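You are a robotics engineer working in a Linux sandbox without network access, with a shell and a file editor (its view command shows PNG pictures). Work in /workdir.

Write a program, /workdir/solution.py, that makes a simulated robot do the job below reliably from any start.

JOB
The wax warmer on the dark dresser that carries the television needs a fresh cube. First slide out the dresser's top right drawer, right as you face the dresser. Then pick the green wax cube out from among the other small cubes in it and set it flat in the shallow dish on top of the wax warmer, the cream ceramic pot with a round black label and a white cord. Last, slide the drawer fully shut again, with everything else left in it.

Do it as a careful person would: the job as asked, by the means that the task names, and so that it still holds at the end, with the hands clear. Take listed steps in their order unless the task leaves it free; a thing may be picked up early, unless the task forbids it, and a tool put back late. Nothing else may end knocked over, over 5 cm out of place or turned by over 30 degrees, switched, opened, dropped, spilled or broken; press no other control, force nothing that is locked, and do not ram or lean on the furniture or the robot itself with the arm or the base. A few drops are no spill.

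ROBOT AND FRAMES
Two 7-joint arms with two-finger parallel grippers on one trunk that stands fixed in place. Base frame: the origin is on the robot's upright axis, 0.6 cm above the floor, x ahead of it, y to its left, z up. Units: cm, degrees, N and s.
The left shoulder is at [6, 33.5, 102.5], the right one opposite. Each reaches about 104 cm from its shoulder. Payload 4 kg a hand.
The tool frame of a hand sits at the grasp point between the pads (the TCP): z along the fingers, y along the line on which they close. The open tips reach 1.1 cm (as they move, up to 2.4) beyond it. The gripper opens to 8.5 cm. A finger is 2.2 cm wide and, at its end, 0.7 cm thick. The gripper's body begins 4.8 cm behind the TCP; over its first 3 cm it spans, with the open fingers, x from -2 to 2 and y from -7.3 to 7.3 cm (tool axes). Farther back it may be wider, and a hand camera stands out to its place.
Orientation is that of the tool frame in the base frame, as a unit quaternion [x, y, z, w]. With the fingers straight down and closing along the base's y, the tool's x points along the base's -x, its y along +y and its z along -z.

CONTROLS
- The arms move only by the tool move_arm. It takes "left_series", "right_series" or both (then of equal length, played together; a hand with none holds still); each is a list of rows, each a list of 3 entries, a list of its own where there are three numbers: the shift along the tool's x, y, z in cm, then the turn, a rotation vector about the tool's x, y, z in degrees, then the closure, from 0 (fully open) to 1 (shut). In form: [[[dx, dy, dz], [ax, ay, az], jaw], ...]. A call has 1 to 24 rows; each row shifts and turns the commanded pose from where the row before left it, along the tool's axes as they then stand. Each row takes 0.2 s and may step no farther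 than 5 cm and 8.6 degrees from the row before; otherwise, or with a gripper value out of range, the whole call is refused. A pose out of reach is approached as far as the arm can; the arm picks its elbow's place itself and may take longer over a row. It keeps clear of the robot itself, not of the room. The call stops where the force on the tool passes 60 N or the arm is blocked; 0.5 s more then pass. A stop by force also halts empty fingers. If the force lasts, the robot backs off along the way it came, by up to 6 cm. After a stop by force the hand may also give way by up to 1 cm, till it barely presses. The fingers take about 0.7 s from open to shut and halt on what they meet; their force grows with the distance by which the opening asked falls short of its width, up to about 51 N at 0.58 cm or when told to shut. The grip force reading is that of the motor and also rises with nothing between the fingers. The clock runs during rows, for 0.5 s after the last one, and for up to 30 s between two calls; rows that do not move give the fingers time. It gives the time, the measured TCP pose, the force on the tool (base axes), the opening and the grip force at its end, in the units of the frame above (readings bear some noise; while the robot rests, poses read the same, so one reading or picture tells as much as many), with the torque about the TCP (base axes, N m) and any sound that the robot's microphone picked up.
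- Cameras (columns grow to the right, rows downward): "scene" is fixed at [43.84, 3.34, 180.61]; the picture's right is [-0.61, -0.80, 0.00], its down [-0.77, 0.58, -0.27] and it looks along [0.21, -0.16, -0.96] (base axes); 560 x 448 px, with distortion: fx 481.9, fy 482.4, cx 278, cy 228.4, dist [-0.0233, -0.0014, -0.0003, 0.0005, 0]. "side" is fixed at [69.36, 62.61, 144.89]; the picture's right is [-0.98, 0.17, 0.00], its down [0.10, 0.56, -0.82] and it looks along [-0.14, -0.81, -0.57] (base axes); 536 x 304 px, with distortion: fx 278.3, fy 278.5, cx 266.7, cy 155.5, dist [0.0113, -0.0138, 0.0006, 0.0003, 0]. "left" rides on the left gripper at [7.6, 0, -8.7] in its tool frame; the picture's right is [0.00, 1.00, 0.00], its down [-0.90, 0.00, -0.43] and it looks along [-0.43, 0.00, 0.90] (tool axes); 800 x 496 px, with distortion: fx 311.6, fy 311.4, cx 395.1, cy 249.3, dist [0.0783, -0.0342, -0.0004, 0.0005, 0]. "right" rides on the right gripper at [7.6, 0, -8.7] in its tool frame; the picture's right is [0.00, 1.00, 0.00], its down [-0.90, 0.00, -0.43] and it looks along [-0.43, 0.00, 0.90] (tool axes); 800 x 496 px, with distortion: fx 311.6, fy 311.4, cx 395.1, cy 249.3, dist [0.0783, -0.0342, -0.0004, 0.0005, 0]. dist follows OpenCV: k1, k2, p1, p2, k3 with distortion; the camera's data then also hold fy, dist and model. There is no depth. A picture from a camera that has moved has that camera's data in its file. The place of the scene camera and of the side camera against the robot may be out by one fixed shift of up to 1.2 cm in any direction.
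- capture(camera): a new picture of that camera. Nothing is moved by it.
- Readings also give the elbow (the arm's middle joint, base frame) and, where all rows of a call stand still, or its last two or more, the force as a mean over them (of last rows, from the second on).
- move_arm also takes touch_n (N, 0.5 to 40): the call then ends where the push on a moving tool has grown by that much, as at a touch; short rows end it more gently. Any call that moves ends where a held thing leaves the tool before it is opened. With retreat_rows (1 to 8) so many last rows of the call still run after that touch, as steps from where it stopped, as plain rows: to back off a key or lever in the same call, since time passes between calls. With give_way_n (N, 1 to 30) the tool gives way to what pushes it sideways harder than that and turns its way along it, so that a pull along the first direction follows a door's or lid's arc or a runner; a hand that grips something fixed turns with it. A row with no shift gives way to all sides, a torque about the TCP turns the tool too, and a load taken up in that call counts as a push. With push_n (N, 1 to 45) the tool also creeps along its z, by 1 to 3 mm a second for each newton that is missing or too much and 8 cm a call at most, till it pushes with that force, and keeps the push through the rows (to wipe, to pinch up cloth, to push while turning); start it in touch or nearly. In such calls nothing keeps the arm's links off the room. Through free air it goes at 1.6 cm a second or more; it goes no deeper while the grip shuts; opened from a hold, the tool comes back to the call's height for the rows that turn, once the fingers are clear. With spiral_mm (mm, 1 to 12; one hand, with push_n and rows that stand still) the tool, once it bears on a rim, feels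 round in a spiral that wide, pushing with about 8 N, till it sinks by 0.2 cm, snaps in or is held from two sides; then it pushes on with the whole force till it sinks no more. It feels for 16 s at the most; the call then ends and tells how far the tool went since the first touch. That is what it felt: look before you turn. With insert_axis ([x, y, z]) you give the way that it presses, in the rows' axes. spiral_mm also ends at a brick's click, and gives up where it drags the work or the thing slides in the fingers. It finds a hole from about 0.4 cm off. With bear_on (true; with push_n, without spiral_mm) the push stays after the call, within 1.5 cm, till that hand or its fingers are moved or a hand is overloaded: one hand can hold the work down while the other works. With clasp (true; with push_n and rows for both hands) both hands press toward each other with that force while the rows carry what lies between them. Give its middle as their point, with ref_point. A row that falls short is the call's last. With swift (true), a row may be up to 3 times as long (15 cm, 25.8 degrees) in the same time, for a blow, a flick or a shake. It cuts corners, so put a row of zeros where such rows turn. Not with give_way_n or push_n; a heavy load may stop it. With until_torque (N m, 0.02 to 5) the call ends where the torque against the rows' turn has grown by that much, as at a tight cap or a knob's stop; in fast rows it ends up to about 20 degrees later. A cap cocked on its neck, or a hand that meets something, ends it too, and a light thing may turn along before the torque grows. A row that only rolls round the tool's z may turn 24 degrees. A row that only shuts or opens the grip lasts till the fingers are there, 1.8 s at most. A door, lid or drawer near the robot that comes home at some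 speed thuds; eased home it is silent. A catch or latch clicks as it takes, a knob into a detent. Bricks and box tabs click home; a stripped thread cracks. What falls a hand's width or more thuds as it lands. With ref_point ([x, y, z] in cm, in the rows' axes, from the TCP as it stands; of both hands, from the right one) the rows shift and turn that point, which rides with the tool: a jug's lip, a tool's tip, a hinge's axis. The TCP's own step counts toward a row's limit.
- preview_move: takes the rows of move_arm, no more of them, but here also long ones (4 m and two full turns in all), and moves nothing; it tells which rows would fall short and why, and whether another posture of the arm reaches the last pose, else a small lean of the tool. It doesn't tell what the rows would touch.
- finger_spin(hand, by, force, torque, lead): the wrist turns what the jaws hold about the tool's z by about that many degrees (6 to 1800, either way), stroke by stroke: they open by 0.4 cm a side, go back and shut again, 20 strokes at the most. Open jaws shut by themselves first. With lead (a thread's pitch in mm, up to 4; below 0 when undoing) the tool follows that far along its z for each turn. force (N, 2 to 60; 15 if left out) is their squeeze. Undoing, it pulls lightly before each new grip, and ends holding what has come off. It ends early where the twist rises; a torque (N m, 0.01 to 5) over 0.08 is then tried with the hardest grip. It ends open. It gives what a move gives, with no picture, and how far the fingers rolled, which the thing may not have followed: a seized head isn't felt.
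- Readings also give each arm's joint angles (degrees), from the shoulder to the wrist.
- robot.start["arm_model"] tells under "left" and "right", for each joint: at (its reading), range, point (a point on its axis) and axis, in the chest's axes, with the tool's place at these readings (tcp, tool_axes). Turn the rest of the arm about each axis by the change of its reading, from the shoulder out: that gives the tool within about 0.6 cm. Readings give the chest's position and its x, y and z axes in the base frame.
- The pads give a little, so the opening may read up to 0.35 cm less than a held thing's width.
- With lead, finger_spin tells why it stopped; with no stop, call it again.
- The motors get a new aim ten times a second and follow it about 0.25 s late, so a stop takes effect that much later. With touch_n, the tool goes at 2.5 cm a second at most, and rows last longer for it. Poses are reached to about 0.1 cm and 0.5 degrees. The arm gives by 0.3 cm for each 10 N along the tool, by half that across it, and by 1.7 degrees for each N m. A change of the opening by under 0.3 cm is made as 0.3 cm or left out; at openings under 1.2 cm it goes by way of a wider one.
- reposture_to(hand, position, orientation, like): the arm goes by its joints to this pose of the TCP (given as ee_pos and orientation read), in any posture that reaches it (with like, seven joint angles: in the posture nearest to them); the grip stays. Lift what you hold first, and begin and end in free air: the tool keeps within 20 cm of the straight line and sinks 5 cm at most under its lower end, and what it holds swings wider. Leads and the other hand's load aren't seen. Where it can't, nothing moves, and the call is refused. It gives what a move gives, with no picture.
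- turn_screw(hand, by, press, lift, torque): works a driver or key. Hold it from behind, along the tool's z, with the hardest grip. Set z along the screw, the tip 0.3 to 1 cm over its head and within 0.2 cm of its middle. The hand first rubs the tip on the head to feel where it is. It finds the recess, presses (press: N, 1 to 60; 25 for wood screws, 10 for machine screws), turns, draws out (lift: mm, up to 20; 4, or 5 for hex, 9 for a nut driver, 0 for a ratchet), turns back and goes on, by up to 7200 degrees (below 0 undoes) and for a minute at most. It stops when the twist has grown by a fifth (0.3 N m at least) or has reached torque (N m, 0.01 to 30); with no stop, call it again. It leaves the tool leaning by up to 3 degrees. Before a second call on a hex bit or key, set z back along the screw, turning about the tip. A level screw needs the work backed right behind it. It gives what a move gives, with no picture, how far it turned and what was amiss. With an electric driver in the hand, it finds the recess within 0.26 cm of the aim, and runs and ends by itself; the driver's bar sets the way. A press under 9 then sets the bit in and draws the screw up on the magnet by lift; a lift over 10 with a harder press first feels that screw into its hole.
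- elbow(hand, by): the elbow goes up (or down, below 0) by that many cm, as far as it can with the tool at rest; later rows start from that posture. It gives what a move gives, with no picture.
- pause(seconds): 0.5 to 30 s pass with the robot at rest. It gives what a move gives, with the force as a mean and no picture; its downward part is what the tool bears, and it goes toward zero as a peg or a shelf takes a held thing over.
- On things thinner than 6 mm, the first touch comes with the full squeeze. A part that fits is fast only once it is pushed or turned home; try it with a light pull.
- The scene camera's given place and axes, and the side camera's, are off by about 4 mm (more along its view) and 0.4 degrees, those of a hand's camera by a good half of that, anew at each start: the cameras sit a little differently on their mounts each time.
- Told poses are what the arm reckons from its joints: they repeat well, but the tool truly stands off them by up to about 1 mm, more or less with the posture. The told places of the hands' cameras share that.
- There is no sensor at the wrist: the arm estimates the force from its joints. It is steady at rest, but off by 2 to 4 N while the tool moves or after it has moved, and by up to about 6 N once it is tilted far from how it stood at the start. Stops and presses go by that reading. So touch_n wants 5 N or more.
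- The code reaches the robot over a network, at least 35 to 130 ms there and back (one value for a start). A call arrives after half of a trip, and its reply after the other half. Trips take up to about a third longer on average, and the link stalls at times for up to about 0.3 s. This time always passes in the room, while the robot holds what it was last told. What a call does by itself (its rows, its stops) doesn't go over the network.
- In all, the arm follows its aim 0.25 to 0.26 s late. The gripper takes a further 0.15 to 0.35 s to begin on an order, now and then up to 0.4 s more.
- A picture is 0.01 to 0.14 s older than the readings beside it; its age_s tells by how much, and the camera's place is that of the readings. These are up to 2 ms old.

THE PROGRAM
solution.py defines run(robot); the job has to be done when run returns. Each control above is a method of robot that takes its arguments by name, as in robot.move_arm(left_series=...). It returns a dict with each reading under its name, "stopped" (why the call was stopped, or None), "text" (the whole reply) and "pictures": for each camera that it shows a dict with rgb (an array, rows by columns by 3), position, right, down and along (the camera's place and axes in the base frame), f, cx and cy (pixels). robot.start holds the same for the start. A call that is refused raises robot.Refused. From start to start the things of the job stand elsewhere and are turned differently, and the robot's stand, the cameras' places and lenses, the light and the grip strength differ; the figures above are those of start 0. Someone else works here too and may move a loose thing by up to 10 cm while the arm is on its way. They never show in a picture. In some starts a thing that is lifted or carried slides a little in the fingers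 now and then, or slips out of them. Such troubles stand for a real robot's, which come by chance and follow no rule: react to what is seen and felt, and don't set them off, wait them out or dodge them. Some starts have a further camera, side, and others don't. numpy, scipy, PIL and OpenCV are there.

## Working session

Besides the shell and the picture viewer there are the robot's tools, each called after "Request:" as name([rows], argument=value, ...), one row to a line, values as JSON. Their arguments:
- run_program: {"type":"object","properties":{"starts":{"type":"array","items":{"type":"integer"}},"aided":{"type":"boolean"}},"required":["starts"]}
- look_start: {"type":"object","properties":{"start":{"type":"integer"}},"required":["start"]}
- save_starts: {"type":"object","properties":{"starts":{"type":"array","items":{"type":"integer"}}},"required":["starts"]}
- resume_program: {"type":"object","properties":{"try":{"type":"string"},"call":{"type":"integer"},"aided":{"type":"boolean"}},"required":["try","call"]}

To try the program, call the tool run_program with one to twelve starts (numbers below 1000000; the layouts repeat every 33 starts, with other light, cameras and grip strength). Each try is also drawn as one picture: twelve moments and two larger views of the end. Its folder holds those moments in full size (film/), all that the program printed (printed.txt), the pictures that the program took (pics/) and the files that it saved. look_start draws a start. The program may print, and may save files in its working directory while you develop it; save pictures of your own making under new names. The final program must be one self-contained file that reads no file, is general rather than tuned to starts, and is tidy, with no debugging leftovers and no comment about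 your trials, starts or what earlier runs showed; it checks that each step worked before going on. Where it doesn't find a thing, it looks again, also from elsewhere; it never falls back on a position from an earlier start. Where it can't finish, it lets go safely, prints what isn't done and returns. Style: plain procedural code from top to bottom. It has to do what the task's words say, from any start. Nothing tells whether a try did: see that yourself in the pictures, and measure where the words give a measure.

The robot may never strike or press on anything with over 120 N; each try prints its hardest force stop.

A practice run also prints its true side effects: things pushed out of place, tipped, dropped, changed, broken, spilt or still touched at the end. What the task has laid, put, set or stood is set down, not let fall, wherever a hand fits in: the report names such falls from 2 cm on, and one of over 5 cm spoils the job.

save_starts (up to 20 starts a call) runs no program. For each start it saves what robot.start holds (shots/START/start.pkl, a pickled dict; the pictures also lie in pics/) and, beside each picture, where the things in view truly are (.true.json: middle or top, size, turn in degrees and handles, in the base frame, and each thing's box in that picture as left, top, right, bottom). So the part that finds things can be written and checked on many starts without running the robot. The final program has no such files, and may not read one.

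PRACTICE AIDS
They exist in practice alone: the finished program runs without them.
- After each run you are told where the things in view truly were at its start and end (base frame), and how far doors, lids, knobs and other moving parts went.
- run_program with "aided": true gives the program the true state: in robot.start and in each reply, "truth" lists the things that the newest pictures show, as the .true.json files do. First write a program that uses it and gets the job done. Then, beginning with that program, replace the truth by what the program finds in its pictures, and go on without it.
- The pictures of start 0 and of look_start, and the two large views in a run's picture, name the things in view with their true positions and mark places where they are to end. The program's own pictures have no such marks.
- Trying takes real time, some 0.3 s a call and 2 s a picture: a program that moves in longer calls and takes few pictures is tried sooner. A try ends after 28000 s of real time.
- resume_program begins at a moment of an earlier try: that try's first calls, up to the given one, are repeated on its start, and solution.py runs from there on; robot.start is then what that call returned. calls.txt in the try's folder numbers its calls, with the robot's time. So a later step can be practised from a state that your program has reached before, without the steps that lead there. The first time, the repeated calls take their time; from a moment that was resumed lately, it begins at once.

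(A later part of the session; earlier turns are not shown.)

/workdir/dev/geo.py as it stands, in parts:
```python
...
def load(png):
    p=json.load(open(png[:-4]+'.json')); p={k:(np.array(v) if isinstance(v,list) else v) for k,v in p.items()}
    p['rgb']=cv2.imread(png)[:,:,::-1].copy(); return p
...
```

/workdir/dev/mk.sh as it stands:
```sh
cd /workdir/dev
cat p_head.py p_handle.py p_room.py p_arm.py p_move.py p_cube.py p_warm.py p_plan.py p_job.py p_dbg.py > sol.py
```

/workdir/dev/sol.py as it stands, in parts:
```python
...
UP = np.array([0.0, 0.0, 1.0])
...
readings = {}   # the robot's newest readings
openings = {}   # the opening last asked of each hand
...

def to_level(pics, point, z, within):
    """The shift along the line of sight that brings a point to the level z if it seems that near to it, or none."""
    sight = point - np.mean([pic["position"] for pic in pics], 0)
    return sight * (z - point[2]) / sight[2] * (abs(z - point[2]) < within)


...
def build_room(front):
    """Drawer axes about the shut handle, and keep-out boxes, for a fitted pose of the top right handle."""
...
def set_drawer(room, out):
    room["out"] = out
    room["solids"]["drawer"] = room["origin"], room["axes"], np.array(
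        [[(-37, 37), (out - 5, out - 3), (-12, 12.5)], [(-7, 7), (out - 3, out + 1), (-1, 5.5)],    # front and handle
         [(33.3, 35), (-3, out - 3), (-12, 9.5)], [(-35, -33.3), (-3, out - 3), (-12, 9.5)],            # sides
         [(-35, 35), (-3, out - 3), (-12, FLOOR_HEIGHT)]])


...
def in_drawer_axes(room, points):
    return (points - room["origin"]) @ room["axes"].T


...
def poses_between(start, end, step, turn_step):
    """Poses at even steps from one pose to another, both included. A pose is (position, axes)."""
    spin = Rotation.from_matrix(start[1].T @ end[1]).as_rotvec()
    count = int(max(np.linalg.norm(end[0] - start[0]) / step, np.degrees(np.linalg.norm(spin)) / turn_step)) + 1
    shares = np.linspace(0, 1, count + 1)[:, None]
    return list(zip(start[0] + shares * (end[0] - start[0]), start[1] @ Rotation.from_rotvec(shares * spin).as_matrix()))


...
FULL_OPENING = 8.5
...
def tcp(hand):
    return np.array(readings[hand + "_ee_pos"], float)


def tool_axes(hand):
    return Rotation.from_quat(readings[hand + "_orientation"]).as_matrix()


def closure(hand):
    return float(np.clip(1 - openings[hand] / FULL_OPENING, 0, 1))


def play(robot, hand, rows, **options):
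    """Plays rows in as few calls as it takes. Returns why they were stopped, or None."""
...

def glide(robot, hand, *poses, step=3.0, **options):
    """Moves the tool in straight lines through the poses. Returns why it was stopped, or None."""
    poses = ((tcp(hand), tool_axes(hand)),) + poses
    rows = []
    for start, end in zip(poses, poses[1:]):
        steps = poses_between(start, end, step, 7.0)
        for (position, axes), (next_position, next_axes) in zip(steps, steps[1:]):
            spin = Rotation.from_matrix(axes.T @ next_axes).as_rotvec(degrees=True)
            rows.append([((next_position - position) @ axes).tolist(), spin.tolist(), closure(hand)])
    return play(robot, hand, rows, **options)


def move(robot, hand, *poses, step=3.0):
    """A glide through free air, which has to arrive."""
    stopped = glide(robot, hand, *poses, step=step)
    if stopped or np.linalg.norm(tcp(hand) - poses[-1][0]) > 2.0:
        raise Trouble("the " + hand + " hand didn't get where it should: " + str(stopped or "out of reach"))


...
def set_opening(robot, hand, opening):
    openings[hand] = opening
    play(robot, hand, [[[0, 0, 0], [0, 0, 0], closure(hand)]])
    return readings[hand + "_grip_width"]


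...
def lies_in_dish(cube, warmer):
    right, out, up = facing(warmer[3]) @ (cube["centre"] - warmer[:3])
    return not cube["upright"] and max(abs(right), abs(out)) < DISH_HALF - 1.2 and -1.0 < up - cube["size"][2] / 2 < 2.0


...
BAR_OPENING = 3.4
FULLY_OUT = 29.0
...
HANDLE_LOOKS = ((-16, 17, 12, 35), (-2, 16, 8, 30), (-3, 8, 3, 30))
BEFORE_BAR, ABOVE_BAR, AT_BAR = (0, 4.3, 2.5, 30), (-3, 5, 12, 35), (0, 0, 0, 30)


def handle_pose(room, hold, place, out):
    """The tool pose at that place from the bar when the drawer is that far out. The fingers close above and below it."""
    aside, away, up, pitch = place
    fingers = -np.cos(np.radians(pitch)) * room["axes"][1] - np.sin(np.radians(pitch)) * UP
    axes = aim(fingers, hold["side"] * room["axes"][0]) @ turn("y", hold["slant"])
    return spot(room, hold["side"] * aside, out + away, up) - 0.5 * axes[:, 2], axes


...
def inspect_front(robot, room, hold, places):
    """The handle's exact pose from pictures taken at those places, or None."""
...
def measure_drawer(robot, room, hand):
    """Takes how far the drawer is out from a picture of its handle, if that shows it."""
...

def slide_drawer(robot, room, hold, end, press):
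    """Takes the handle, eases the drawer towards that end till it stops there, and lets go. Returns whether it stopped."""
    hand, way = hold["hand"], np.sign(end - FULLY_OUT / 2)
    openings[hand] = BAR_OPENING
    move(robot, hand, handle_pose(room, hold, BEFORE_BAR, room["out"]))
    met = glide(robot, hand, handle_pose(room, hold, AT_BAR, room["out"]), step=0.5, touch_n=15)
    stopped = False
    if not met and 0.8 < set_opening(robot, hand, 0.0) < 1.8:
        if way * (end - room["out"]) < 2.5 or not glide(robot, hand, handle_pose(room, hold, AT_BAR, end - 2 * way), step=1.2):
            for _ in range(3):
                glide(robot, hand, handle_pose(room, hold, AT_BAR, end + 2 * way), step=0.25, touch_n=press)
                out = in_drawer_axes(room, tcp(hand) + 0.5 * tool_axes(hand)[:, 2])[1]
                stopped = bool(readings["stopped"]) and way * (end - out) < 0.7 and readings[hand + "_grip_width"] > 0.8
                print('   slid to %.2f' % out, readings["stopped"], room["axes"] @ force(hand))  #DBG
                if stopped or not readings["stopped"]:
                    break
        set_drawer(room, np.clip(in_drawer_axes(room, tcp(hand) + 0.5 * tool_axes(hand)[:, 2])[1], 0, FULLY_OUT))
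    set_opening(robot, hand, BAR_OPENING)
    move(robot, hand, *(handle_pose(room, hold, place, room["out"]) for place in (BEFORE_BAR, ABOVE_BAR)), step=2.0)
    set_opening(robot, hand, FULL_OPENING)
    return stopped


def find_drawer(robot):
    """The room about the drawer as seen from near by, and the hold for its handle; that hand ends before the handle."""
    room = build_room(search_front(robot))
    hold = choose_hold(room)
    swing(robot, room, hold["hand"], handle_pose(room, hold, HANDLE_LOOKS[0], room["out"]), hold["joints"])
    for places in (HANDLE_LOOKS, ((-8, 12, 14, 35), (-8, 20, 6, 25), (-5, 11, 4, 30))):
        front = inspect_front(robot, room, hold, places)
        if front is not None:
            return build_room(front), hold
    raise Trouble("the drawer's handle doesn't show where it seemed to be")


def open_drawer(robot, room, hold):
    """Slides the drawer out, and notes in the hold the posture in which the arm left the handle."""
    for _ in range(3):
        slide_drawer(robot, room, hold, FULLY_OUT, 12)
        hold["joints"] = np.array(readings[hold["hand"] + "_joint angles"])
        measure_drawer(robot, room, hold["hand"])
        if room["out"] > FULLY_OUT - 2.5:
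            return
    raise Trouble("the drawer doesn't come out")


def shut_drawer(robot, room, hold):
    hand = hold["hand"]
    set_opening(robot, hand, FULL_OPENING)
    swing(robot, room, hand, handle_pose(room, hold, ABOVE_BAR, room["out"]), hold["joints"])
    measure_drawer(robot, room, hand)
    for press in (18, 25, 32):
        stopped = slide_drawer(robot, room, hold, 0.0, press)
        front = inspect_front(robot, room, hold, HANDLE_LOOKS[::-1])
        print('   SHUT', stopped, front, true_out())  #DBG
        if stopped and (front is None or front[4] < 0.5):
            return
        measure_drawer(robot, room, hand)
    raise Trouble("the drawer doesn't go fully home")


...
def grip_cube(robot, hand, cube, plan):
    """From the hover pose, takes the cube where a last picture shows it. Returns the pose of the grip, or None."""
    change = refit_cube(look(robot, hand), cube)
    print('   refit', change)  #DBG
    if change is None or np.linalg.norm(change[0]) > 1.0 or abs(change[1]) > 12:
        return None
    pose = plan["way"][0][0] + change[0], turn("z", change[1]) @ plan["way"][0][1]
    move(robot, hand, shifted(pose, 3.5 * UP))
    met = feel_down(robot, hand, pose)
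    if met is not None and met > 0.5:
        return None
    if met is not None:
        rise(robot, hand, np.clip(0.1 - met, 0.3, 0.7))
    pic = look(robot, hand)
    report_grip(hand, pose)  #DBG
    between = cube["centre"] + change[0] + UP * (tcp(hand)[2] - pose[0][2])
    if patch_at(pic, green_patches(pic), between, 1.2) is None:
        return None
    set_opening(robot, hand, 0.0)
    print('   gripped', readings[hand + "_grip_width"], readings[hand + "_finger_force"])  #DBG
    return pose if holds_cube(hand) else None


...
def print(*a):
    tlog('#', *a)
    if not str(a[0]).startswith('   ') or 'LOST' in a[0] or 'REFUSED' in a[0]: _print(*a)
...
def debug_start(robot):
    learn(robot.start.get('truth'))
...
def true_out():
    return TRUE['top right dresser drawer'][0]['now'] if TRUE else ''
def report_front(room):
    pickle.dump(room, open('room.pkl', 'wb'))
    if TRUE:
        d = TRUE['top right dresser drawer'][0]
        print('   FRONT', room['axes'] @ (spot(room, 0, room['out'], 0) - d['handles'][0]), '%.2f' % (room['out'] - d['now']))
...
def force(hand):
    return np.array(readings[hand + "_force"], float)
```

View /workdir/runs/018_start33/film.png

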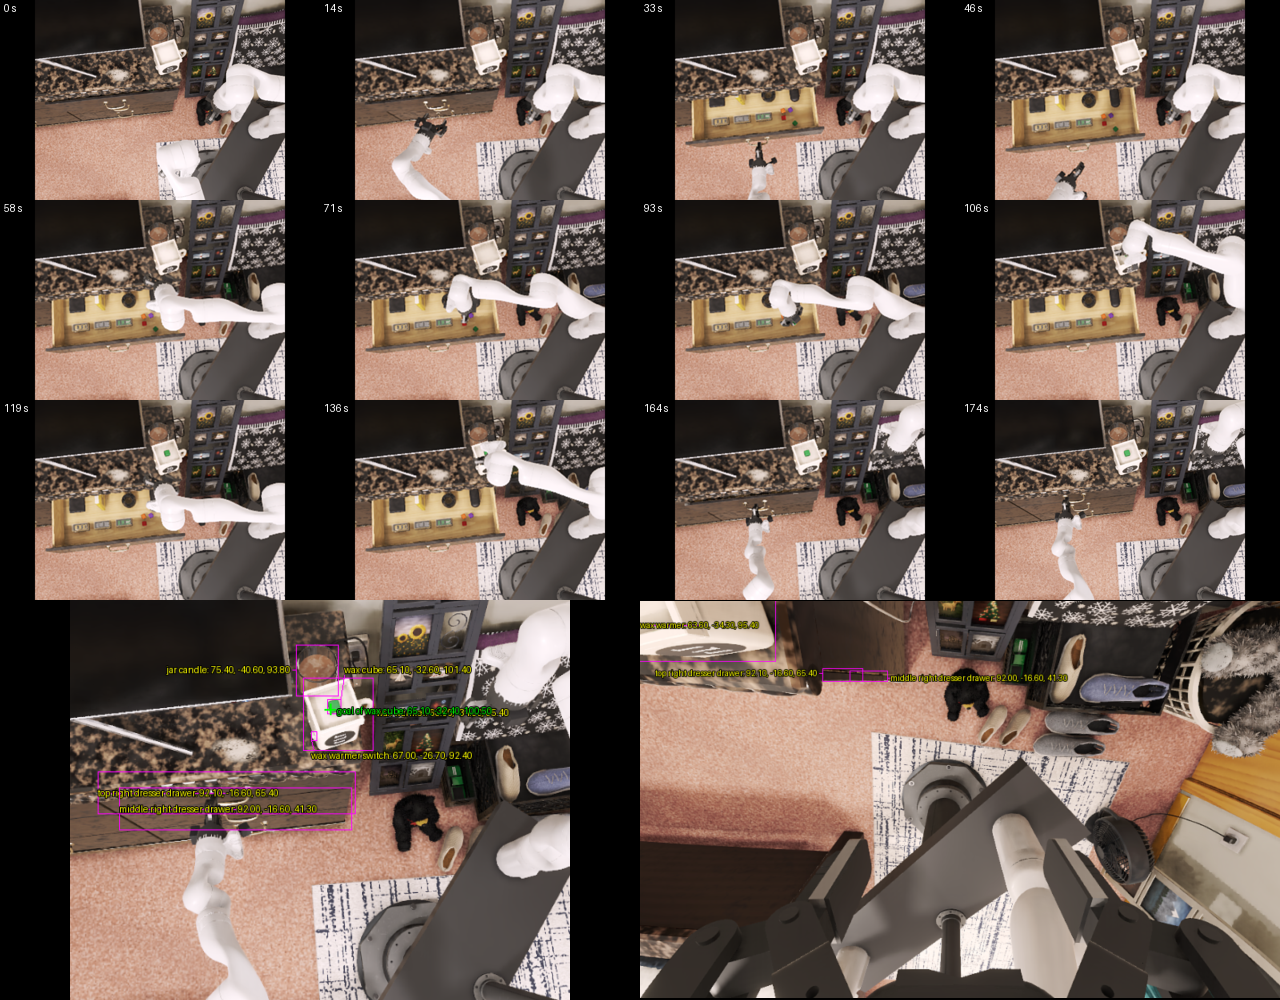

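```bash
cd /workdir/dev; cat > t31.py <<'E'
import pickle,sys,glob,numpy as np
from scipy.spatial.transform import Rotation as R
np.set_printoptions(precision=2,suppress=True,linewidth=200)
seen=set()
for r in sorted(sum((glob.glob('/workdir/runs/'+g) for g in sys.argv[1:]),[])):
    s=r.split('start')[-1]
    if s in seen: continue
    try: L=pickle.load(open(r+'/log.pkl','rb')); room=pickle.load(open(r+'/room.pkl','rb'))
    except Exception as e: continue
    seen.add(s)
    A=room['axes']; out=[]
    for l in L:
        for h in ('left','right'):
            M=R.from_quat(l[h+'_orientation']).as_matrix(); p=A@(np.array(l[h+'_ee_pos'])+0.5*M[:,2]-room['origin'])
            if abs(p[0])<2 and abs(p[2])<2 and l[h+'_grip_width']<2: out.append('%5.1f/%4.1f:%5.1f%s'%(p[1],p[2],A[1]@l[h+'_force'],'*' if l['stopped'] else ' ')); g=l[h+'_finger_force'] if len(out)==1 else g
    print(r[14:].ljust(13),'grip %3.0f'%g,' '.join(out[:7]))
E
python3 t31.py '01[3-8]_*'
```

```text
013_start0    grip  51   4.0/-0.1: -0.1   26.5/-0.1: -8.0   29.0/-0.1: -1.1*  28.8/-0.2: -1.6    2.5/-0.2:  6.3   -0.0/-0.2:  0.4*
013_start10   grip  69   0.1/-0.2:  5.9   26.4/-0.2: -9.5   28.9/-0.2:  2.4*  29.1/-0.1:  6.6    2.5/-0.1: 16.8    0.2/-0.1:  5.4*
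013_start4    grip  98   2.9/-0.1: -1.3   26.9/-0.2: -1.7   29.1/-0.2: -5.3*  28.9/-0.2: -1.4    2.1/-0.2: -3.4    0.2/-0.2: -1.9*
013_start9    grip  44  -0.0/-0.0: -0.7   27.0/-0.1: -2.3   28.8/-0.1: -1.5*  28.7/-0.1:  1.8    2.2/-0.1:  3.1   -0.2/-0.1:  3.1*
014_start1    grip  74   5.4/-0.0: -1.5   26.9/-0.0: -3.8   28.9/-0.0: -1.9*  28.7/-0.1:  1.0    2.3/-0.1:  2.7   -0.1/-0.1: -0.6*
014_start11   grip  91   4.2/-0.2:  0.9   26.4/-0.2:-10.2   29.0/-0.2: -2.3*  29.0/-0.2:  1.4    2.5/-0.2:  7.3    0.1/-0.2:  0.2*
014_start12   grip  47  -0.1/ 0.1:  3.0   27.0/ 0.0:  2.2   28.7/ 0.0:  1.2*  28.6/ 0.0:  2.4    2.0/ 0.1:  2.8   -0.1/ 0.0:  6.3*
014_start13   grip  40  -0.2/-0.0:  1.3   26.8/-0.0: -6.9   28.6/-0.0: -1.2*  28.7/-0.0:  0.6    2.4/-0.0:  7.3   -0.2/-0.0:  2.2*
014_start14   grip  36   3.9/ 0.1: -0.0   26.6/ 0.1: -4.5   29.0/ 0.2: -0.4*  28.7/-0.0: -0.8    2.3/-0.0:  6.1   -0.2/-0.0:  2.9*
014_start2    grip  55   2.7/ 0.0:  0.7   27.0/ 0.0: -0.7   28.8/ 0.0: -0.5*  28.7/ 0.0:  0.0    1.9/ 0.0:  1.6   -0.1/ 0.0:  4.0*
014_start3    grip  87   0.1/-0.2:  0.9   26.9/-0.2: -0.8   28.9/-0.2: -1.1*  28.7/-0.3:  0.2    2.1/-0.3:  1.3    0.0/-0.3:  4.7*
014_start5    grip  59  -0.1/-0.1: -0.4   26.5/-0.1: -7.9   28.8/-0.1: -3.3*  28.6/-0.2:  0.7    2.2/-0.2:  2.2   -0.2/-0.2: -0.7*
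014_start6    grip  92  -0.0/-0.0:  0.6   26.5/-0.0: -9.6   28.9/-0.0: -1.3*  28.7/-0.1:  1.9    2.6/-0.1: 11.0   -0.1/-0.1:  3.1*
014_start7    grip  60   3.6/-0.1:  0.3   26.8/-0.2: -5.8   29.0/-0.2: -1.7*  28.9/-0.2:  1.9    2.0/-0.2:  1.9    0.0/-0.2:  1.4*
014_start8    grip  44   2.5/-0.1:  0.8   26.3/-0.1:-11.1   28.8/-0.1: -3.4*  28.6/-0.1: -0.3    2.4/-0.1:  6.2   -0.2/-0.1:  1.3*
015_start15   grip  40  -0.1/-0.0:  0.9   25.4/-0.1:-29.8   28.8/-0.1: -1.8*  28.8/-0.1:  2.7    3.3/-0.1: 29.8   -0.1/-0.1:  4.3*
015_start16   grip  65   5.7/-0.2:  2.8   26.9/-0.2: -1.4   29.0/-0.2:  0.4*  28.8/-0.2:  3.3    2.2/-0.2:  3.0    0.2/-0.2:  5.8*
015_start17   grip  93   4.0/-0.4:  3.8   25.8/-0.3:-19.6   29.3/-0.4:  0.2*  29.0/-0.5:  3.5    3.3/-0.5: 21.1    0.1/-0.5:  2.3*
015_start18   grip  87   0.1/-0.1: -2.2   26.9/-0.1: -4.5   29.0/-0.1: -2.3*  29.0/-0.1: -1.0    1.9/-0.1: -1.3    0.1/-0.1:  1.5*
015_start19   grip  56   0.2/ 0.0:  1.5   27.0/ 0.1:  2.0   29.0/ 0.0: -0.7*  28.8/-0.0:  2.3    2.0/-0.1: -0.9    0.0/-0.0:  2.8*
015_start20   grip  94   4.4/-0.1: -1.0   26.8/-0.1: -5.7   29.0/-0.2: -0.7*  28.8/-0.3:  1.0    2.4/-0.2:  4.2   -0.1/-0.2:  1.0*
015_start21   grip  54   4.5/-0.3:  2.5   26.7/-0.2: -1.2   29.0/-0.3:  0.9*  28.8/-0.4:  2.7    2.1/-0.4:  3.4   -0.0/-0.4:  4.0*
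015_start22   grip  45   3.0/-0.1:  3.7   26.7/-0.1: -3.3   29.2/-0.1:  0.4*  29.1/-0.1:  3.9    1.9/-0.1:  2.0    0.3/-0.1:  7.4*
015_start23   grip  46   0.1/-0.1:  2.7   27.0/-0.1: -0.8   29.0/-0.1: -2.1*  28.9/-0.2:  3.8    1.8/-0.1:  0.5    0.1/-0.2:  4.9*
015_start24   grip  79  -0.0/-0.1:  2.1   26.1/-0.1:-14.2   28.9/-0.1:  0.5*  28.7/-0.2:  3.0    2.9/-0.2: 16.5   -0.1/-0.2:  4.1*
015_start25   grip  75   4.2/-0.2:  4.3   26.7/-0.2: -2.3   28.8/-0.2:  1.9*  28.8/-0.2:  4.9    2.3/-0.2:  4.5   -0.1/-0.2:  2.2*
018_start33   grip  24   4.0/ 0.0: -2.4   26.0/ 0.3:-18.8   30.2/ 0.6: -3.0*  29.0/-0.0: -0.6    3.3/-0.7: 16.5   -1.6/-1.1: 17.0 
018_start34   grip  58   5.3/ 0.1:  0.7   26.2/ 0.1:-13.6   28.9/ 0.1: -0.6*  28.8/ 0.1:  1.7    2.8/ 0.1: 17.4   -0.1/ 0.1:  4.9*
018_start35   grip  44   2.9/-0.2:  1.5   26.8/-0.2: -1.7   28.9/-0.2:  0.3*  28.7/-0.2:  1.8    2.2/-0.2:  0.6   -0.1/-0.2:  4.7*
018_start36   grip  91  -0.0/-0.2:  4.6   26.8/-0.2:  1.3   28.8/-0.2:  2.6*  28.7/-0.2:  4.6    1.9/-0.2:  1.7   -0.1/-0.2:  8.3*
018_start37   grip  42   2.7/ 0.1: -1.0   27.1/ 0.0: -0.7   28.9/ 0.1: -3.0*  28.9/ 0.0:  0.1    2.0/ 0.0: -0.6   -0.0/ 0.0:  2.5*
018_start38   grip  58  -0.2/-0.1: -2.8   26.7/-0.1: -8.5   28.7/-0.1: -5.9*  28.7/-0.1: -0.4    2.3/-0.1:  0.4   -0.2/-0.1: -3.1*
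018_start39   grip  52  -0.1/-0.1:  1.6   26.7/-0.1: -3.9   28.8/-0.0:  1.0*  28.7/-0.1:  3.6    2.3/-0.1:  7.1   -0.2/-0.1:  2.3*
018_start40   grip  47   3.8/-0.0: -1.6   26.8/-0.0: -7.3   29.0/-0.0: -5.6*  28.8/-0.1:  1.9    2.3/-0.1:  4.1   -0.0/-0.1:  2.7*
018_start41   grip  84   2.5/ 0.1: -0.2   26.6/ 0.1: -9.6   28.8/ 0.1: -1.8*  28.6/-0.0:  1.3    2.5/-0.1:  9.1   -0.3/-0.1:  1.2*
018_start42   grip  84   0.4/-0.2:  3.8   26.6/-0.2: -4.2   29.3/-0.3:  2.4*  29.3/-0.2:  3.6    2.3/-0.2:  5.7    0.4/-0.2:  4.1*   0.4/-0.2:  3.3 
018_start43   grip  50  -0.3/ 0.1:  2.3   27.0/ 0.1: -0.3   28.6/ 0.1:  0.2*  28.8/ 0.2:  1.8    2.1/ 0.2:  5.8   -0.1/ 0.2:  4.0*
018_start44   grip  27   3.8/-0.0:  1.2   26.0/ 0.2:-16.9   29.8/ 0.6:  1.2*  28.6/-0.0:  0.9    3.2/-0.6: 19.7   -1.3/-0.6: 29.4    0.1/ 0.2:  0.0 
```

```bash
cd /workdir/dev; sed -n 8,22p ../runs/018_start33/calls.txt | cut -c1-120; grep HOLD ../runs/018_start33/moves.txt
python3 - <<'E'
import pickle
room=pickle.load(open('/workdir/runs/018_start33/room.pkl','rb'))
import numpy as np
yaw=np.degrees(np.arctan2(room['axes'][1][1],room['axes'][1][0]))
open('exp.py','w').write(open('sol.py').read()+f'''

def run(robot):
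    readings.update(robot.start)
    openings.update(left=BAR_OPENING, right=FULL_OPENING)
    room = build_room(np.array({room['origin'].tolist()+[float(yaw),0.0]}))
    set_drawer(room, 28.95)
    hand = "left"; hold = dict(hand=hand, side=1, slant=0)
    def state(tag):
        print(tag, in_drawer_axes(room, tcp(hand) + 0.5 * tool_axes(hand)[:, 2]), 'F', room["axes"] @ force(hand), readings[hand + "_grip_width"], readings[hand + "_finger_force"], (readings["stopped"] or '')[28:60])
    for pitch, deep, bias in ((30, 0, 0), (30, 0, 0.8), (30, 0.7, 0.8), (40, 0.7, 0.0)):
        print("TRIAL", pitch, deep, bias)
        set_opening(robot, hand, BAR_OPENING)
        c, s = np.cos(np.radians(pitch)), np.sin(np.radians(pitch))
        glide(robot, hand, handle_pose(room, hold, (0, 5 * c, 5 * s, pitch), 28.95))
        glide(robot, hand, handle_pose(room, hold, (0, 5 * c, 5 * s, pitch), 28.95))
        glide(robot, hand, handle_pose(room, hold, (0, -deep * c, -deep * s, pitch), 28.95), step=0.5, touch_n=15)
        axes = tool_axes(hand)
        set_opening(robot, hand, 0.0); state("grip")
        if bias:
            play(robot, hand, [[((-bias / 2 * UP) @ axes).tolist(), [0, 0, 0], 1.0]] * 2); state("bias")
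        for i in range(8):
            play(robot, hand, [[((0.35 * room["axes"][1]) @ axes).tolist(), [0, 0, 0], 1.0]] * 2); state("pull")
            if readings["stopped"] or readings[hand + "_grip_width"] < 0.8 or abs(room["axes"][1] @ force(hand)) > 42:
                break
''')
E
cp exp.py ../solution.py
```

```text
8 20.4 s capture
9 21.7 s move_arm
10 21.8 s capture
11 23.9 s move_arm
12 26.7 s move_arm
13 28.1 s move_arm
14 32.6 s move_arm
15 37.5 s move_arm
16 38.6 s move_arm
17 40.8 s move_arm
18 42.3 s move_arm
19 42.4 s capture
20 45.7 s reposture_to
21 49.3 s reposture_to
22 50.0 s move_arm
#    HOLD 2.38819773877496 {'hand': 'left', 'side': 1, 'slant': 0, 'joints': array([  -8.44,   64.22,    0.  ,   78.09,  -89.44,   43.98, -138.28])}
```

Request:
resume_program(try="018_start33", call=17)

```text
start 33: the program ran to its end; ended at 94 s after 46 calls; force stops 0; side effects: none; picture: runs/019_start33/film.png
truly, at the start (base frame, cm): top right dresser drawer middle [89.6, -13.7, 65.4], slid to 3.83 (shut 0.0, open 28.9); wax warmer dish top [65.1, -32.4, 100.5], turned -128.0 degrees; wax warmer middle [63.6, -34.3, 95.4], turned -128.0 degrees; wax warmer switch middle [67.0, -26.7, 92.4], turned to -12.0 degrees (shut -12.0, open 12.0)
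truly, at the end (base frame, cm): top right dresser drawer middle [73.4, 5.4, 65.4], slid to 28.86 (shut 0.0, open 28.9); wax cube middle [53.2, -4.3, 59.8], turned -100.0 degrees; wax warmer dish top [65.1, -32.4, 100.5], turned -128.0 degrees; cased model car middle [71.1, 3.0, 61.2], turned -140.0 degrees; cased model car middle [81.0, 11.5, 61.2], turned -140.0 degrees; wax cube middle [60.7, -3.2, 59.8], turned -140.0 degrees; wax cube middle [63.6, -6.7, 59.8], turned -122.0 degrees; cased model car middle [90.9, 19.9, 61.2], turned -140.0 degrees; wax cube middle [60.2, -9.6, 59.8], turned -113.0 degrees; rolled belt middle [77.6, -10.8, 60.8], turned -50.0 degrees; paperback middle [89.8, -0.4, 67.8], turned -140.0 degrees; wax warmer middle [63.6, -34.3, 95.4], turned -128.0 degrees; glasses case middle [65.4, -21.1, 60.8], turned -50.0 degrees; wax warmer switch middle [67.0, -26.7, 92.4], turned to -12.0 degrees (shut -12.0, open 12.0); wallet middle [101.9, 10.0, 59.8], turned -50.0 degrees
truly, parts that move: top right dresser drawer slides from 0 (shut) to 289 (open) mm: 38.3 at the start, 38.3 to 288.6 on the way, 288.6 at the end; wax warmer switch turns from -12 (shut) to 12 (open) degrees: -12 at the start, -12 to -12 on the way, -12 at the end; television power button slides from 0 (shut) to 2 (open) mm: -0 at the start, -0 to -0 on the way, -0 at the end; middle right dresser drawer slides from 0 (shut) to 289 (open) mm: 0 at the start, 0 to 0 on the way, 0 at the end
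TRIAL 30 0 0
grip [-0.02 28.94 -0.  ] F [-1.42 -0.8  -0.9 ] 1.23 23.7 
pull [-0.02 28.95 -0.01] F [ -3.87 -13.72  -0.8 ] 1.23 24.6 
pull [ 0.   29.2   0.12] F [ -3.5  -20.99  -1.1 ] 1.23 23.7 
pull [ 0.03 29.73  0.4 ] F [ -3.73 -22.89  -1.9 ] 1.23 24.0 
pull [ 0.03 30.15  0.62] F [ -1.64 -25.05   1.2 ] 1.29 23.6 
pull [-0.03 32.37 -0.03] F [-1.06 -0.76  0.  ] 0.0 19.5 : the held thing left the tool; 
TRIAL 30 0 0.8
grip [-0.08 28.9  -0.06] F [-0.67  0.48 -0.6 ] 1.23 24.0 
bias [-0.07 28.89 -0.07] F [ 2.31  5.48 12.1 ] 1.23 23.1 
pull [-0.08 28.88 -0.08] F [-0.25 -5.44  8.1 ] 1.23 23.5 
pull [-0.08 28.9  -0.07] F [ -2.83 -18.21   3.1 ] 1.23 23.3 
pull [-0.04 29.22  0.12] F [ -5.52 -25.57   3.3 ] 1.23 23.8 
pull [-0.02 29.71  0.35] F [ -3.72 -27.72   7.  ] 1.23 23.6 
pull [ 0.   30.17  0.58] F [ -3.19 -30.67   9.  ] 1.23 24.2 
pull [-0.   32.97 -0.78] F [-1.58 -1.07 -1.5 ] 0.0 19.6 : the held thing left the tool; 
TRIAL 30 0.7 0.8
grip [ 0.03 28.38 -0.36] F [-2.41 -1.64  0.1 ] 1.19 23.7 
bias [ 0.02 28.37 -0.36] F [ 0.53  3.72 14.4 ] 1.19 23.8 
pull [ 0.02 28.37 -0.36] F [-2.27 -9.1   9.5 ] 1.19 24.2 
pull [ 0.03 28.37 -0.35] F [ -5.25 -20.77   4.3 ] 1.19 23.3 
pull [ 0.02 28.67 -0.19] F [ -3.53 -26.38   6.  ] 1.23 24.2 
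pull [ 0.02 29.2   0.11] F [ -2.74 -29.64   8.3 ] 1.23 24.3 
pull [ 0.02 29.71  0.36] F [ -2.53 -31.29  12.1 ] 1.23 23.5 
pull [-0.02 30.18  0.59] F [ -1.79 -32.63  15.2 ] 1.29 23.4 
pull [ 0.   33.29 -1.31] F [ 0.65 -1.55 -0.5 ] 0.0 19.5 : the held thing left the tool; 
TRIAL 40 0.7 0.0
grip [-0.   28.35 -0.46] F [-0.82 -2.13 -0.5 ] 1.23 23.8 
pull [-0.01 28.36 -0.44] F [ -3.2  -13.42  -0.5 ] 1.23 24.1 
pull [ 0.05 28.57 -0.26] F [ -5.38 -20.62  -0.3 ] 1.23 23.3 
pull [ 0.12 28.92  0.  ] F [ -2.69 -23.97  -3.6 ] 1.23 24.1 
pull [ 0.12 29.32  0.31] F [ -2.57 -26.75   0.1 ] 1.23 23.9 
pull [ 0.12 29.73  0.65] F [ -2.06 -29.99   3.6 ] 1.29 23.7 
pull [-0.13 32.35 -0.  ] F [-1.04  3.57 -2.2 ] 0.0 18.5
```

```bash
cd /workdir/dev; python3 - <<'E'
s=open('p_move.py').read()
old=s[s.index('def glide('):s.index('def move(')]
new='''def glide(robot, hand, *poses, step=3.0, asked=None, **options):
    """Moves the tool in straight lines through the poses. Returns why it was stopped, or None.

    A loaded arm lags behind its aim, so the way then has to begin at the pose that was last asked for.
    """
    poses = (asked or (tcp(hand), tool_axes(hand)),) + poses
    rows = []
    for start, end in zip(poses, poses[1:]):
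        steps = poses_between(start, end, step, 7.0)
        for (position, axes), (next_position, next_axes) in zip(steps, steps[1:]):
            spin = Rotation.from_matrix(axes.T @ next_axes).as_rotvec(degrees=True)
            rows.append([((next_position - position) @ axes).tolist(), spin.tolist(), closure(hand)])
    return play(robot, hand, rows, **options)


'''
open('p_move.py','w').write(s.replace(old,new))

s=open('p_job.py').read()
s=s.replace('''BEFORE_BAR, ABOVE_BAR, AT_BAR = (0, 4.3, 2.5, 30), (-3, 5, 12, 35), (0, 0, 0, 30)
''','''BEFORE_BAR, ABOVE_BAR, AT_BAR = (0, 4.3, 2.5, 30), (-3, 5, 12, 35), (0, 0, 0, 30)
# Places where the bar is taken and where it is pulled. The hooked grip bears the upper finger down behind the bar.
PLAIN_GRIP, HOOKED_GRIP = (AT_BAR, AT_BAR), ((0, -0.5, -0.4, 40), (0, -0.5, -1.6, 40))
''')
old=s[s.index('def slide_drawer('):s.index('def find_drawer(')]
new='''def ease_drawer(robot, room, hold, place, end, press):
    """With the handle held, eases the drawer to that end and takes the load off. Returns whether it met a stop there."""
    hand, way = hold["hand"], np.sign(end - FULLY_OUT / 2)
    here, near, beyond = (handle_pose(room, hold, place, out) for out in
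                          (room["out"], end - way * min(2.0, way * (end - room["out"])), end + 3.9 * way))
    stopped = (glide(robot, hand, here, near, step=1.2)
               or glide(robot, hand, beyond, asked=near, step=0.25, touch_n=press))
    resisted = stopped or -way * room["axes"][1] @ readings[hand + "_force"] > 10
    out = room["out"] + (tcp(hand) - here[0]) @ room["axes"][1]
    print('   slid to %.2f' % out, (stopped or '')[28:60], room["axes"] @ force(hand), readings[hand + "_grip_width"], readings[hand + "_finger_force"])  #DBG
    set_drawer(room, np.clip(out, 0, FULLY_OUT))
    asked = handle_pose(room, hold, place, out) if stopped else beyond
    glide(robot, hand, (tcp(hand), asked[1]), asked=asked, step=1.0)
    print('   eased', room["axes"] @ force(hand), '%.2f' % ((tcp(hand) - handle_pose(room, hold, place, out)[0]) @ room["axes"][1]))  #DBG
    return bool(resisted) and way * (end - out) < 0.7 and readings[hand + "_grip_width"] > 0.8


def slide_drawer(robot, room, hold, grip, end, press):
    """Takes the handle, slides the drawer towards that end and lets go. Returns whether it met a stop there."""
    hand = hold["hand"]
    openings[hand] = BAR_OPENING
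    move(robot, hand, handle_pose(room, hold, BEFORE_BAR, room["out"]))
    met = glide(robot, hand, handle_pose(room, hold, grip[0], room["out"]), step=0.5, touch_n=15)
    held = not met and 0.8 < set_opening(robot, hand, 0.0) < 1.8
    at_stop = held and ease_drawer(robot, room, hold, grip[1], end, press)
    set_opening(robot, hand, BAR_OPENING)
    glide(robot, hand, handle_pose(room, hold, BEFORE_BAR, room["out"]), step=2.0)
    move(robot, hand, handle_pose(room, hold, ABOVE_BAR, room["out"]))
    set_opening(robot, hand, FULL_OPENING)
    return at_stop


'''
s=s.replace(old,new)
s=s.replace('''    for _ in range(3):
        slide_drawer(robot, room, hold, FULLY_OUT, 12)
''','''    for grip, short in ((PLAIN_GRIP, 2.5), (HOOKED_GRIP, 2.5), (PLAIN_GRIP, 5.0), (HOOKED_GRIP, 5.0)):
        slide_drawer(robot, room, hold, grip, FULLY_OUT, 12)
''').replace("FULLY_OUT - 2.5:","FULLY_OUT - short:")
s=s.replace('''    for press in (18, 25, 32):
        stopped = slide_drawer(robot, room, hold, 0.0, press)
        front = inspect_front(robot, room, hold, HANDLE_LOOKS[::-1])
        print('   SHUT', stopped, front, true_out())  #DBG
        if stopped and (front is None or front[4] < 0.5):
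''','''    for press, proud in ((15, 0.5), (27, 1.0), (40, 1.0)):
        at_stop = slide_drawer(robot, room, hold, PLAIN_GRIP, 0.0, press)
        front = inspect_front(robot, room, hold, HANDLE_LOOKS[::-1])
        print('   SHUT', at_stop, front, true_out())  #DBG
        if at_stop and (front is None or front[4] < proud):
''')
s=s.replace("np.linalg.norm(change[0]) > 1.0 or","np.linalg.norm(change[0]) > 1.5 or")
open('p_job.py','w').write(s)

s=open('p_warm.py').read()
s=s.replace("and -1.0 < up - cube[\"size\"][2] / 2 < 2.0","and abs(up - cube[\"size\"][2] / 2) < 2.5")
open('p_warm.py','w').write(s)
s=open('p_head.py').read()
s=s.replace('''def to_level(pics, point, z, within):
    """The shift along the line of sight that brings a point to the level z if it seems that near to it, or none."""''',
'''def to_level(pics, point, z, over):
    """The shift along the line of sight that brings a point to the level z if it seems at most that far over it."""''')
s=s.replace("(abs(z - point[2]) < within)","(-3.0 < point[2] - z < over)")
open('p_head.py','w').write(s)
E
sh mk.sh; cat sol.py > ../solution.py; cat >> ../solution.py <<'E'

_slide = slide_drawer
def slide_drawer(robot, room, hold, grip, end, press):
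    return _slide(robot, room, hold, HOOKED_GRIP if end > 5 else grip, end, press)
def run(robot):
    readings.update(robot.start)
    openings.update(left=FULL_OPENING, right=FULL_OPENING)
    debug_start(robot)
    room, hold = find_drawer(robot)
    report_front(room)
    open_drawer(robot, room, hold)
    shut_drawer(robot, room, hold)
    _slide(robot, room, hold, PLAIN_GRIP, FULLY_OUT, 12)
    measure_drawer(robot, room, hold["hand"])
    shut_drawer(robot, room, hold)
E
```

```text
(no output)
```

Request:
run_program(starts=[33,44,15,36,43], aided=true)

```text
start 33: the program ran to its end; ended at 141 s after 86 calls; force stops 0; side effects: none; picture: runs/020_start33/film.png
truly, at the start (base frame, cm): top right dresser drawer middle [89.6, -13.7, 65.4], slid to 3.83 (shut 0.0, open 28.9); wax warmer dish top [65.1, -32.4, 100.5], turned -128.0 degrees; wax warmer middle [63.6, -34.3, 95.4], turned -128.0 degrees; wax warmer switch middle [67.0, -26.7, 92.4], turned to -12.0 degrees (shut -12.0, open 12.0)
truly, at the end (base frame, cm): top right dresser drawer middle [92.1, -16.6, 65.4], slid to 0.0 (shut 0.0, open 28.9); wax warmer dish top [65.1, -32.4, 100.5], turned -128.0 degrees; trinket dish middle [120.0, 19.6, 89.2], turned -140.0 degrees; wax warmer middle [63.6, -34.3, 95.4], turned -128.0 degrees; wax warmer switch middle [67.0, -26.7, 92.4], turned to -12.0 degrees (shut -12.0, open 12.0)
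truly, parts that move: top right dresser drawer slides from 0 (shut) to 289 (open) mm: 38.3 at the start, -0 to 288.6 on the way, 0 at the end; wax warmer switch turns from -12 (shut) to 12 (open) degrees: -12 at the start, -12 to -12 on the way, -12 at the end; television power button slides from 0 (shut) to 2 (open) mm: -0 at the start, -0 to -0 on the way, -0 at the end; middle right dresser drawer slides from 0 (shut) to 289 (open) mm: 0 at the start, 0 to 0 on the way, 0 at the end
POSTURE OFF [ 22.9  10.8  -7.  -38.8   7.3 -23.1 -34.3]

start 44: the program ran to its end; ended at 130 s after 70 calls; force stops 0; side effects: none; picture: runs/020_start44/film.png
truly, at the start (base frame, cm): top right dresser drawer middle [86.2, -5.6, 66.7], slid to 4.01 (shut 0.0, open 28.9); wax cube middle [76.3, -18.6, 61.2], turned -20.0 degrees; wax warmer dish top [63.2, -26.1, 101.9], turned -124.0 degrees; wax warmer middle [61.9, -28.2, 96.7], turned -124.0 degrees; wax warmer switch middle [64.7, -20.3, 93.7], turned to -12.0 degrees (shut -12.0, open 12.0); jar candle middle [74.1, -33.6, 95.2], turned -136.0 degrees
truly, at the end (base frame, cm): top right dresser drawer middle [89.0, -8.5, 66.7], slid to -0.0 (shut 0.0, open 28.9); wax warmer dish top [63.2, -26.1, 101.9], turned -124.0 degrees; wax warmer middle [61.9, -28.2, 96.7], turned -124.0 degrees; wax warmer switch middle [64.7, -20.3, 93.7], turned to -12.0 degrees (shut -12.0, open 12.0); trinket dish middle [114.3, 29.6, 90.6], turned -136.0 degrees; jar candle middle [74.1, -33.6, 95.2], turned -136.0 degrees
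truly, parts that move: top right dresser drawer slides from 0 (shut) to 289 (open) mm: 40.1 at the start, 0 to 288.6 on the way, -0 at the end; wax warmer switch turns from -12 (shut) to 12 (open) degrees: -12 at the start, -12 to -12 on the way, -12 at the end; middle right dresser drawer slides from 0 (shut) to 289 (open) mm: 0 at the start, 0 to 0 on the way, 0 at the end

start 15: the program ran to its end; ended at 128 s after 71 calls; force stops 0; side effects: none; picture: runs/020_start15/film.png
truly, at the start (base frame, cm): top right dresser drawer middle [90.5, -16.7, 65.1], slid to 0.0 (shut 0.0, open 28.9); wax warmer dish top [63.8, -33.0, 100.3], turned -126.0 degrees; wax warmer middle [62.4, -35.0, 95.1], turned -126.0 degrees; wax warmer switch middle [65.6, -27.3, 92.1], turned to -12.0 degrees (shut -12.0, open 12.0); television power button middle [76.5, -33.8, 99.3], slid to -0.0 (shut 0.0, open 0.2)
truly, at the end (base frame, cm): top right dresser drawer middle [90.5, -16.7, 65.1], slid to -0.0 (shut 0.0, open 28.9); wax warmer dish top [63.8, -33.0, 100.3], turned -126.0 degrees; wax warmer middle [62.4, -35.0, 95.1], turned -126.0 degrees; wax warmer switch middle [65.6, -27.3, 92.1], turned to -12.0 degrees (shut -12.0, open 12.0); trinket dish middle [117.7, 20.1, 89.1], turned -138.0 degrees; television power button middle [76.5, -33.8, 99.3], slid to -0.0 (shut 0.0, open 0.2)
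truly, parts that move: top right dresser drawer slides from 0 (shut) to 289 (open) mm: 0 at the start, 0 to 288.6 on the way, -0 at the end; wax warmer switch turns from -12 (shut) to 12 (open) degrees: -12 at the start, -12 to -12 on the way, -12 at the end; television power button slides from 0 (shut) to 2 (open) mm: -0 at the start, -0 to -0 on the way, -0 at the end; middle right dresser drawer slides from 0 (shut) to 289 (open) mm: 0 at the start, 0 to 0 on the way, 0 at the end

start 36: the program ran to its end; ended at 125 s after 71 calls; force stops 0; side effects: none; picture: runs/020_start36/film.png
truly, at the start (base frame, cm): top right dresser drawer middle [86.2, -13.4, 66.7], slid to 0.0 (shut 0.0, open 28.9); wax warmer dish top [58.7, -28.3, 101.9], turned -130.0 degrees; wax warmer middle [57.1, -30.2, 96.7], turned -130.0 degrees; wax warmer switch middle [60.8, -22.6, 93.7], turned to -12.0 degrees (shut -12.0, open 12.0); television power button middle [71.3, -29.8, 100.8], slid to -0.0 (shut 0.0, open 0.2); jar candle middle [68.8, -36.9, 95.2], turned -142.0 degrees
truly, at the end (base frame, cm): top right dresser drawer middle [86.2, -13.4, 66.7], slid to -0.0 (shut 0.0, open 28.9); wax warmer dish top [58.7, -28.3, 101.9], turned -130.0 degrees; wax warmer middle [57.1, -30.2, 96.7], turned -130.0 degrees; wax warmer switch middle [60.8, -22.6, 93.7], turned to -12.0 degrees (shut -12.0, open 12.0); television power button middle [71.3, -29.8, 100.8], slid to -0.0 (shut 0.0, open 0.2); jar candle middle [68.8, -36.9, 95.2], turned -142.0 degrees; trinket dish middle [115.4, 21.8, 90.7], turned -142.0 degrees
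truly, parts that move: top right dresser drawer slides from 0 (shut) to 289 (open) mm: 0 at the start, 0 to 288.6 on the way, -0 at the end; wax warmer switch turns from -12 (shut) to 12 (open) degrees: -12 at the start, -12 to -12 on the way, -12 at the end; television power button slides from 0 (shut) to 2 (open) mm: -0 at the start, -0 to -0 on the way, -0 at the end; middle right dresser drawer slides from 0 (shut) to 289 (open) mm: 0 at the start, 0 to 0 on the way, 0 at the end

start 43: the program ran to its end; ended at 117 s after 71 calls; force stops 0; side effects: none; picture: runs/020_start43/film.png
truly, at the start (base frame, cm): top right dresser drawer middle [77.8, 49.5, 65.4], slid to 0.0 (shut 0.0, open 28.9); wax warmer dish top [69.7, 19.4, 100.5], turned -83.0 degrees; wax warmer switch middle [67.0, 24.7, 92.4], turned to -12.0 degrees (shut -12.0, open 12.0); wax warmer middle [70.0, 16.9, 95.4], turned -83.0 degrees; television power button middle [79.5, 27.5, 99.5], slid to -0.0 (shut 0.0, open 0.2)
truly, at the end (base frame, cm): top right dresser drawer middle [77.8, 49.5, 65.4], slid to 0.01 (shut 0.0, open 28.9); wax warmer dish top [69.7, 19.4, 100.5], turned -83.0 degrees; wax warmer middle [70.0, 16.9, 95.4], turned -83.0 degrees; wax warmer switch middle [67.0, 24.7, 92.4], turned to -12.0 degrees (shut -12.0, open 12.0)
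truly, parts that move: top right dresser drawer slides from 0 (shut) to 289 (open) mm: 0 at the start, 0 to 288.6 on the way, 0.1 at the end; wax warmer switch turns from -12 (shut) to 12 (open) degrees: -12 at the start, -12 to -12 on the way, -12 at the end; television power button slides from 0 (shut) to 2 (open) mm: -0 at the start, -0 to -0 on the way, -0 at the end; middle right dresser drawer slides from 0 (shut) to 289 (open) mm: 0 at the start, 0 to 0 on the way, 0 at the end
```

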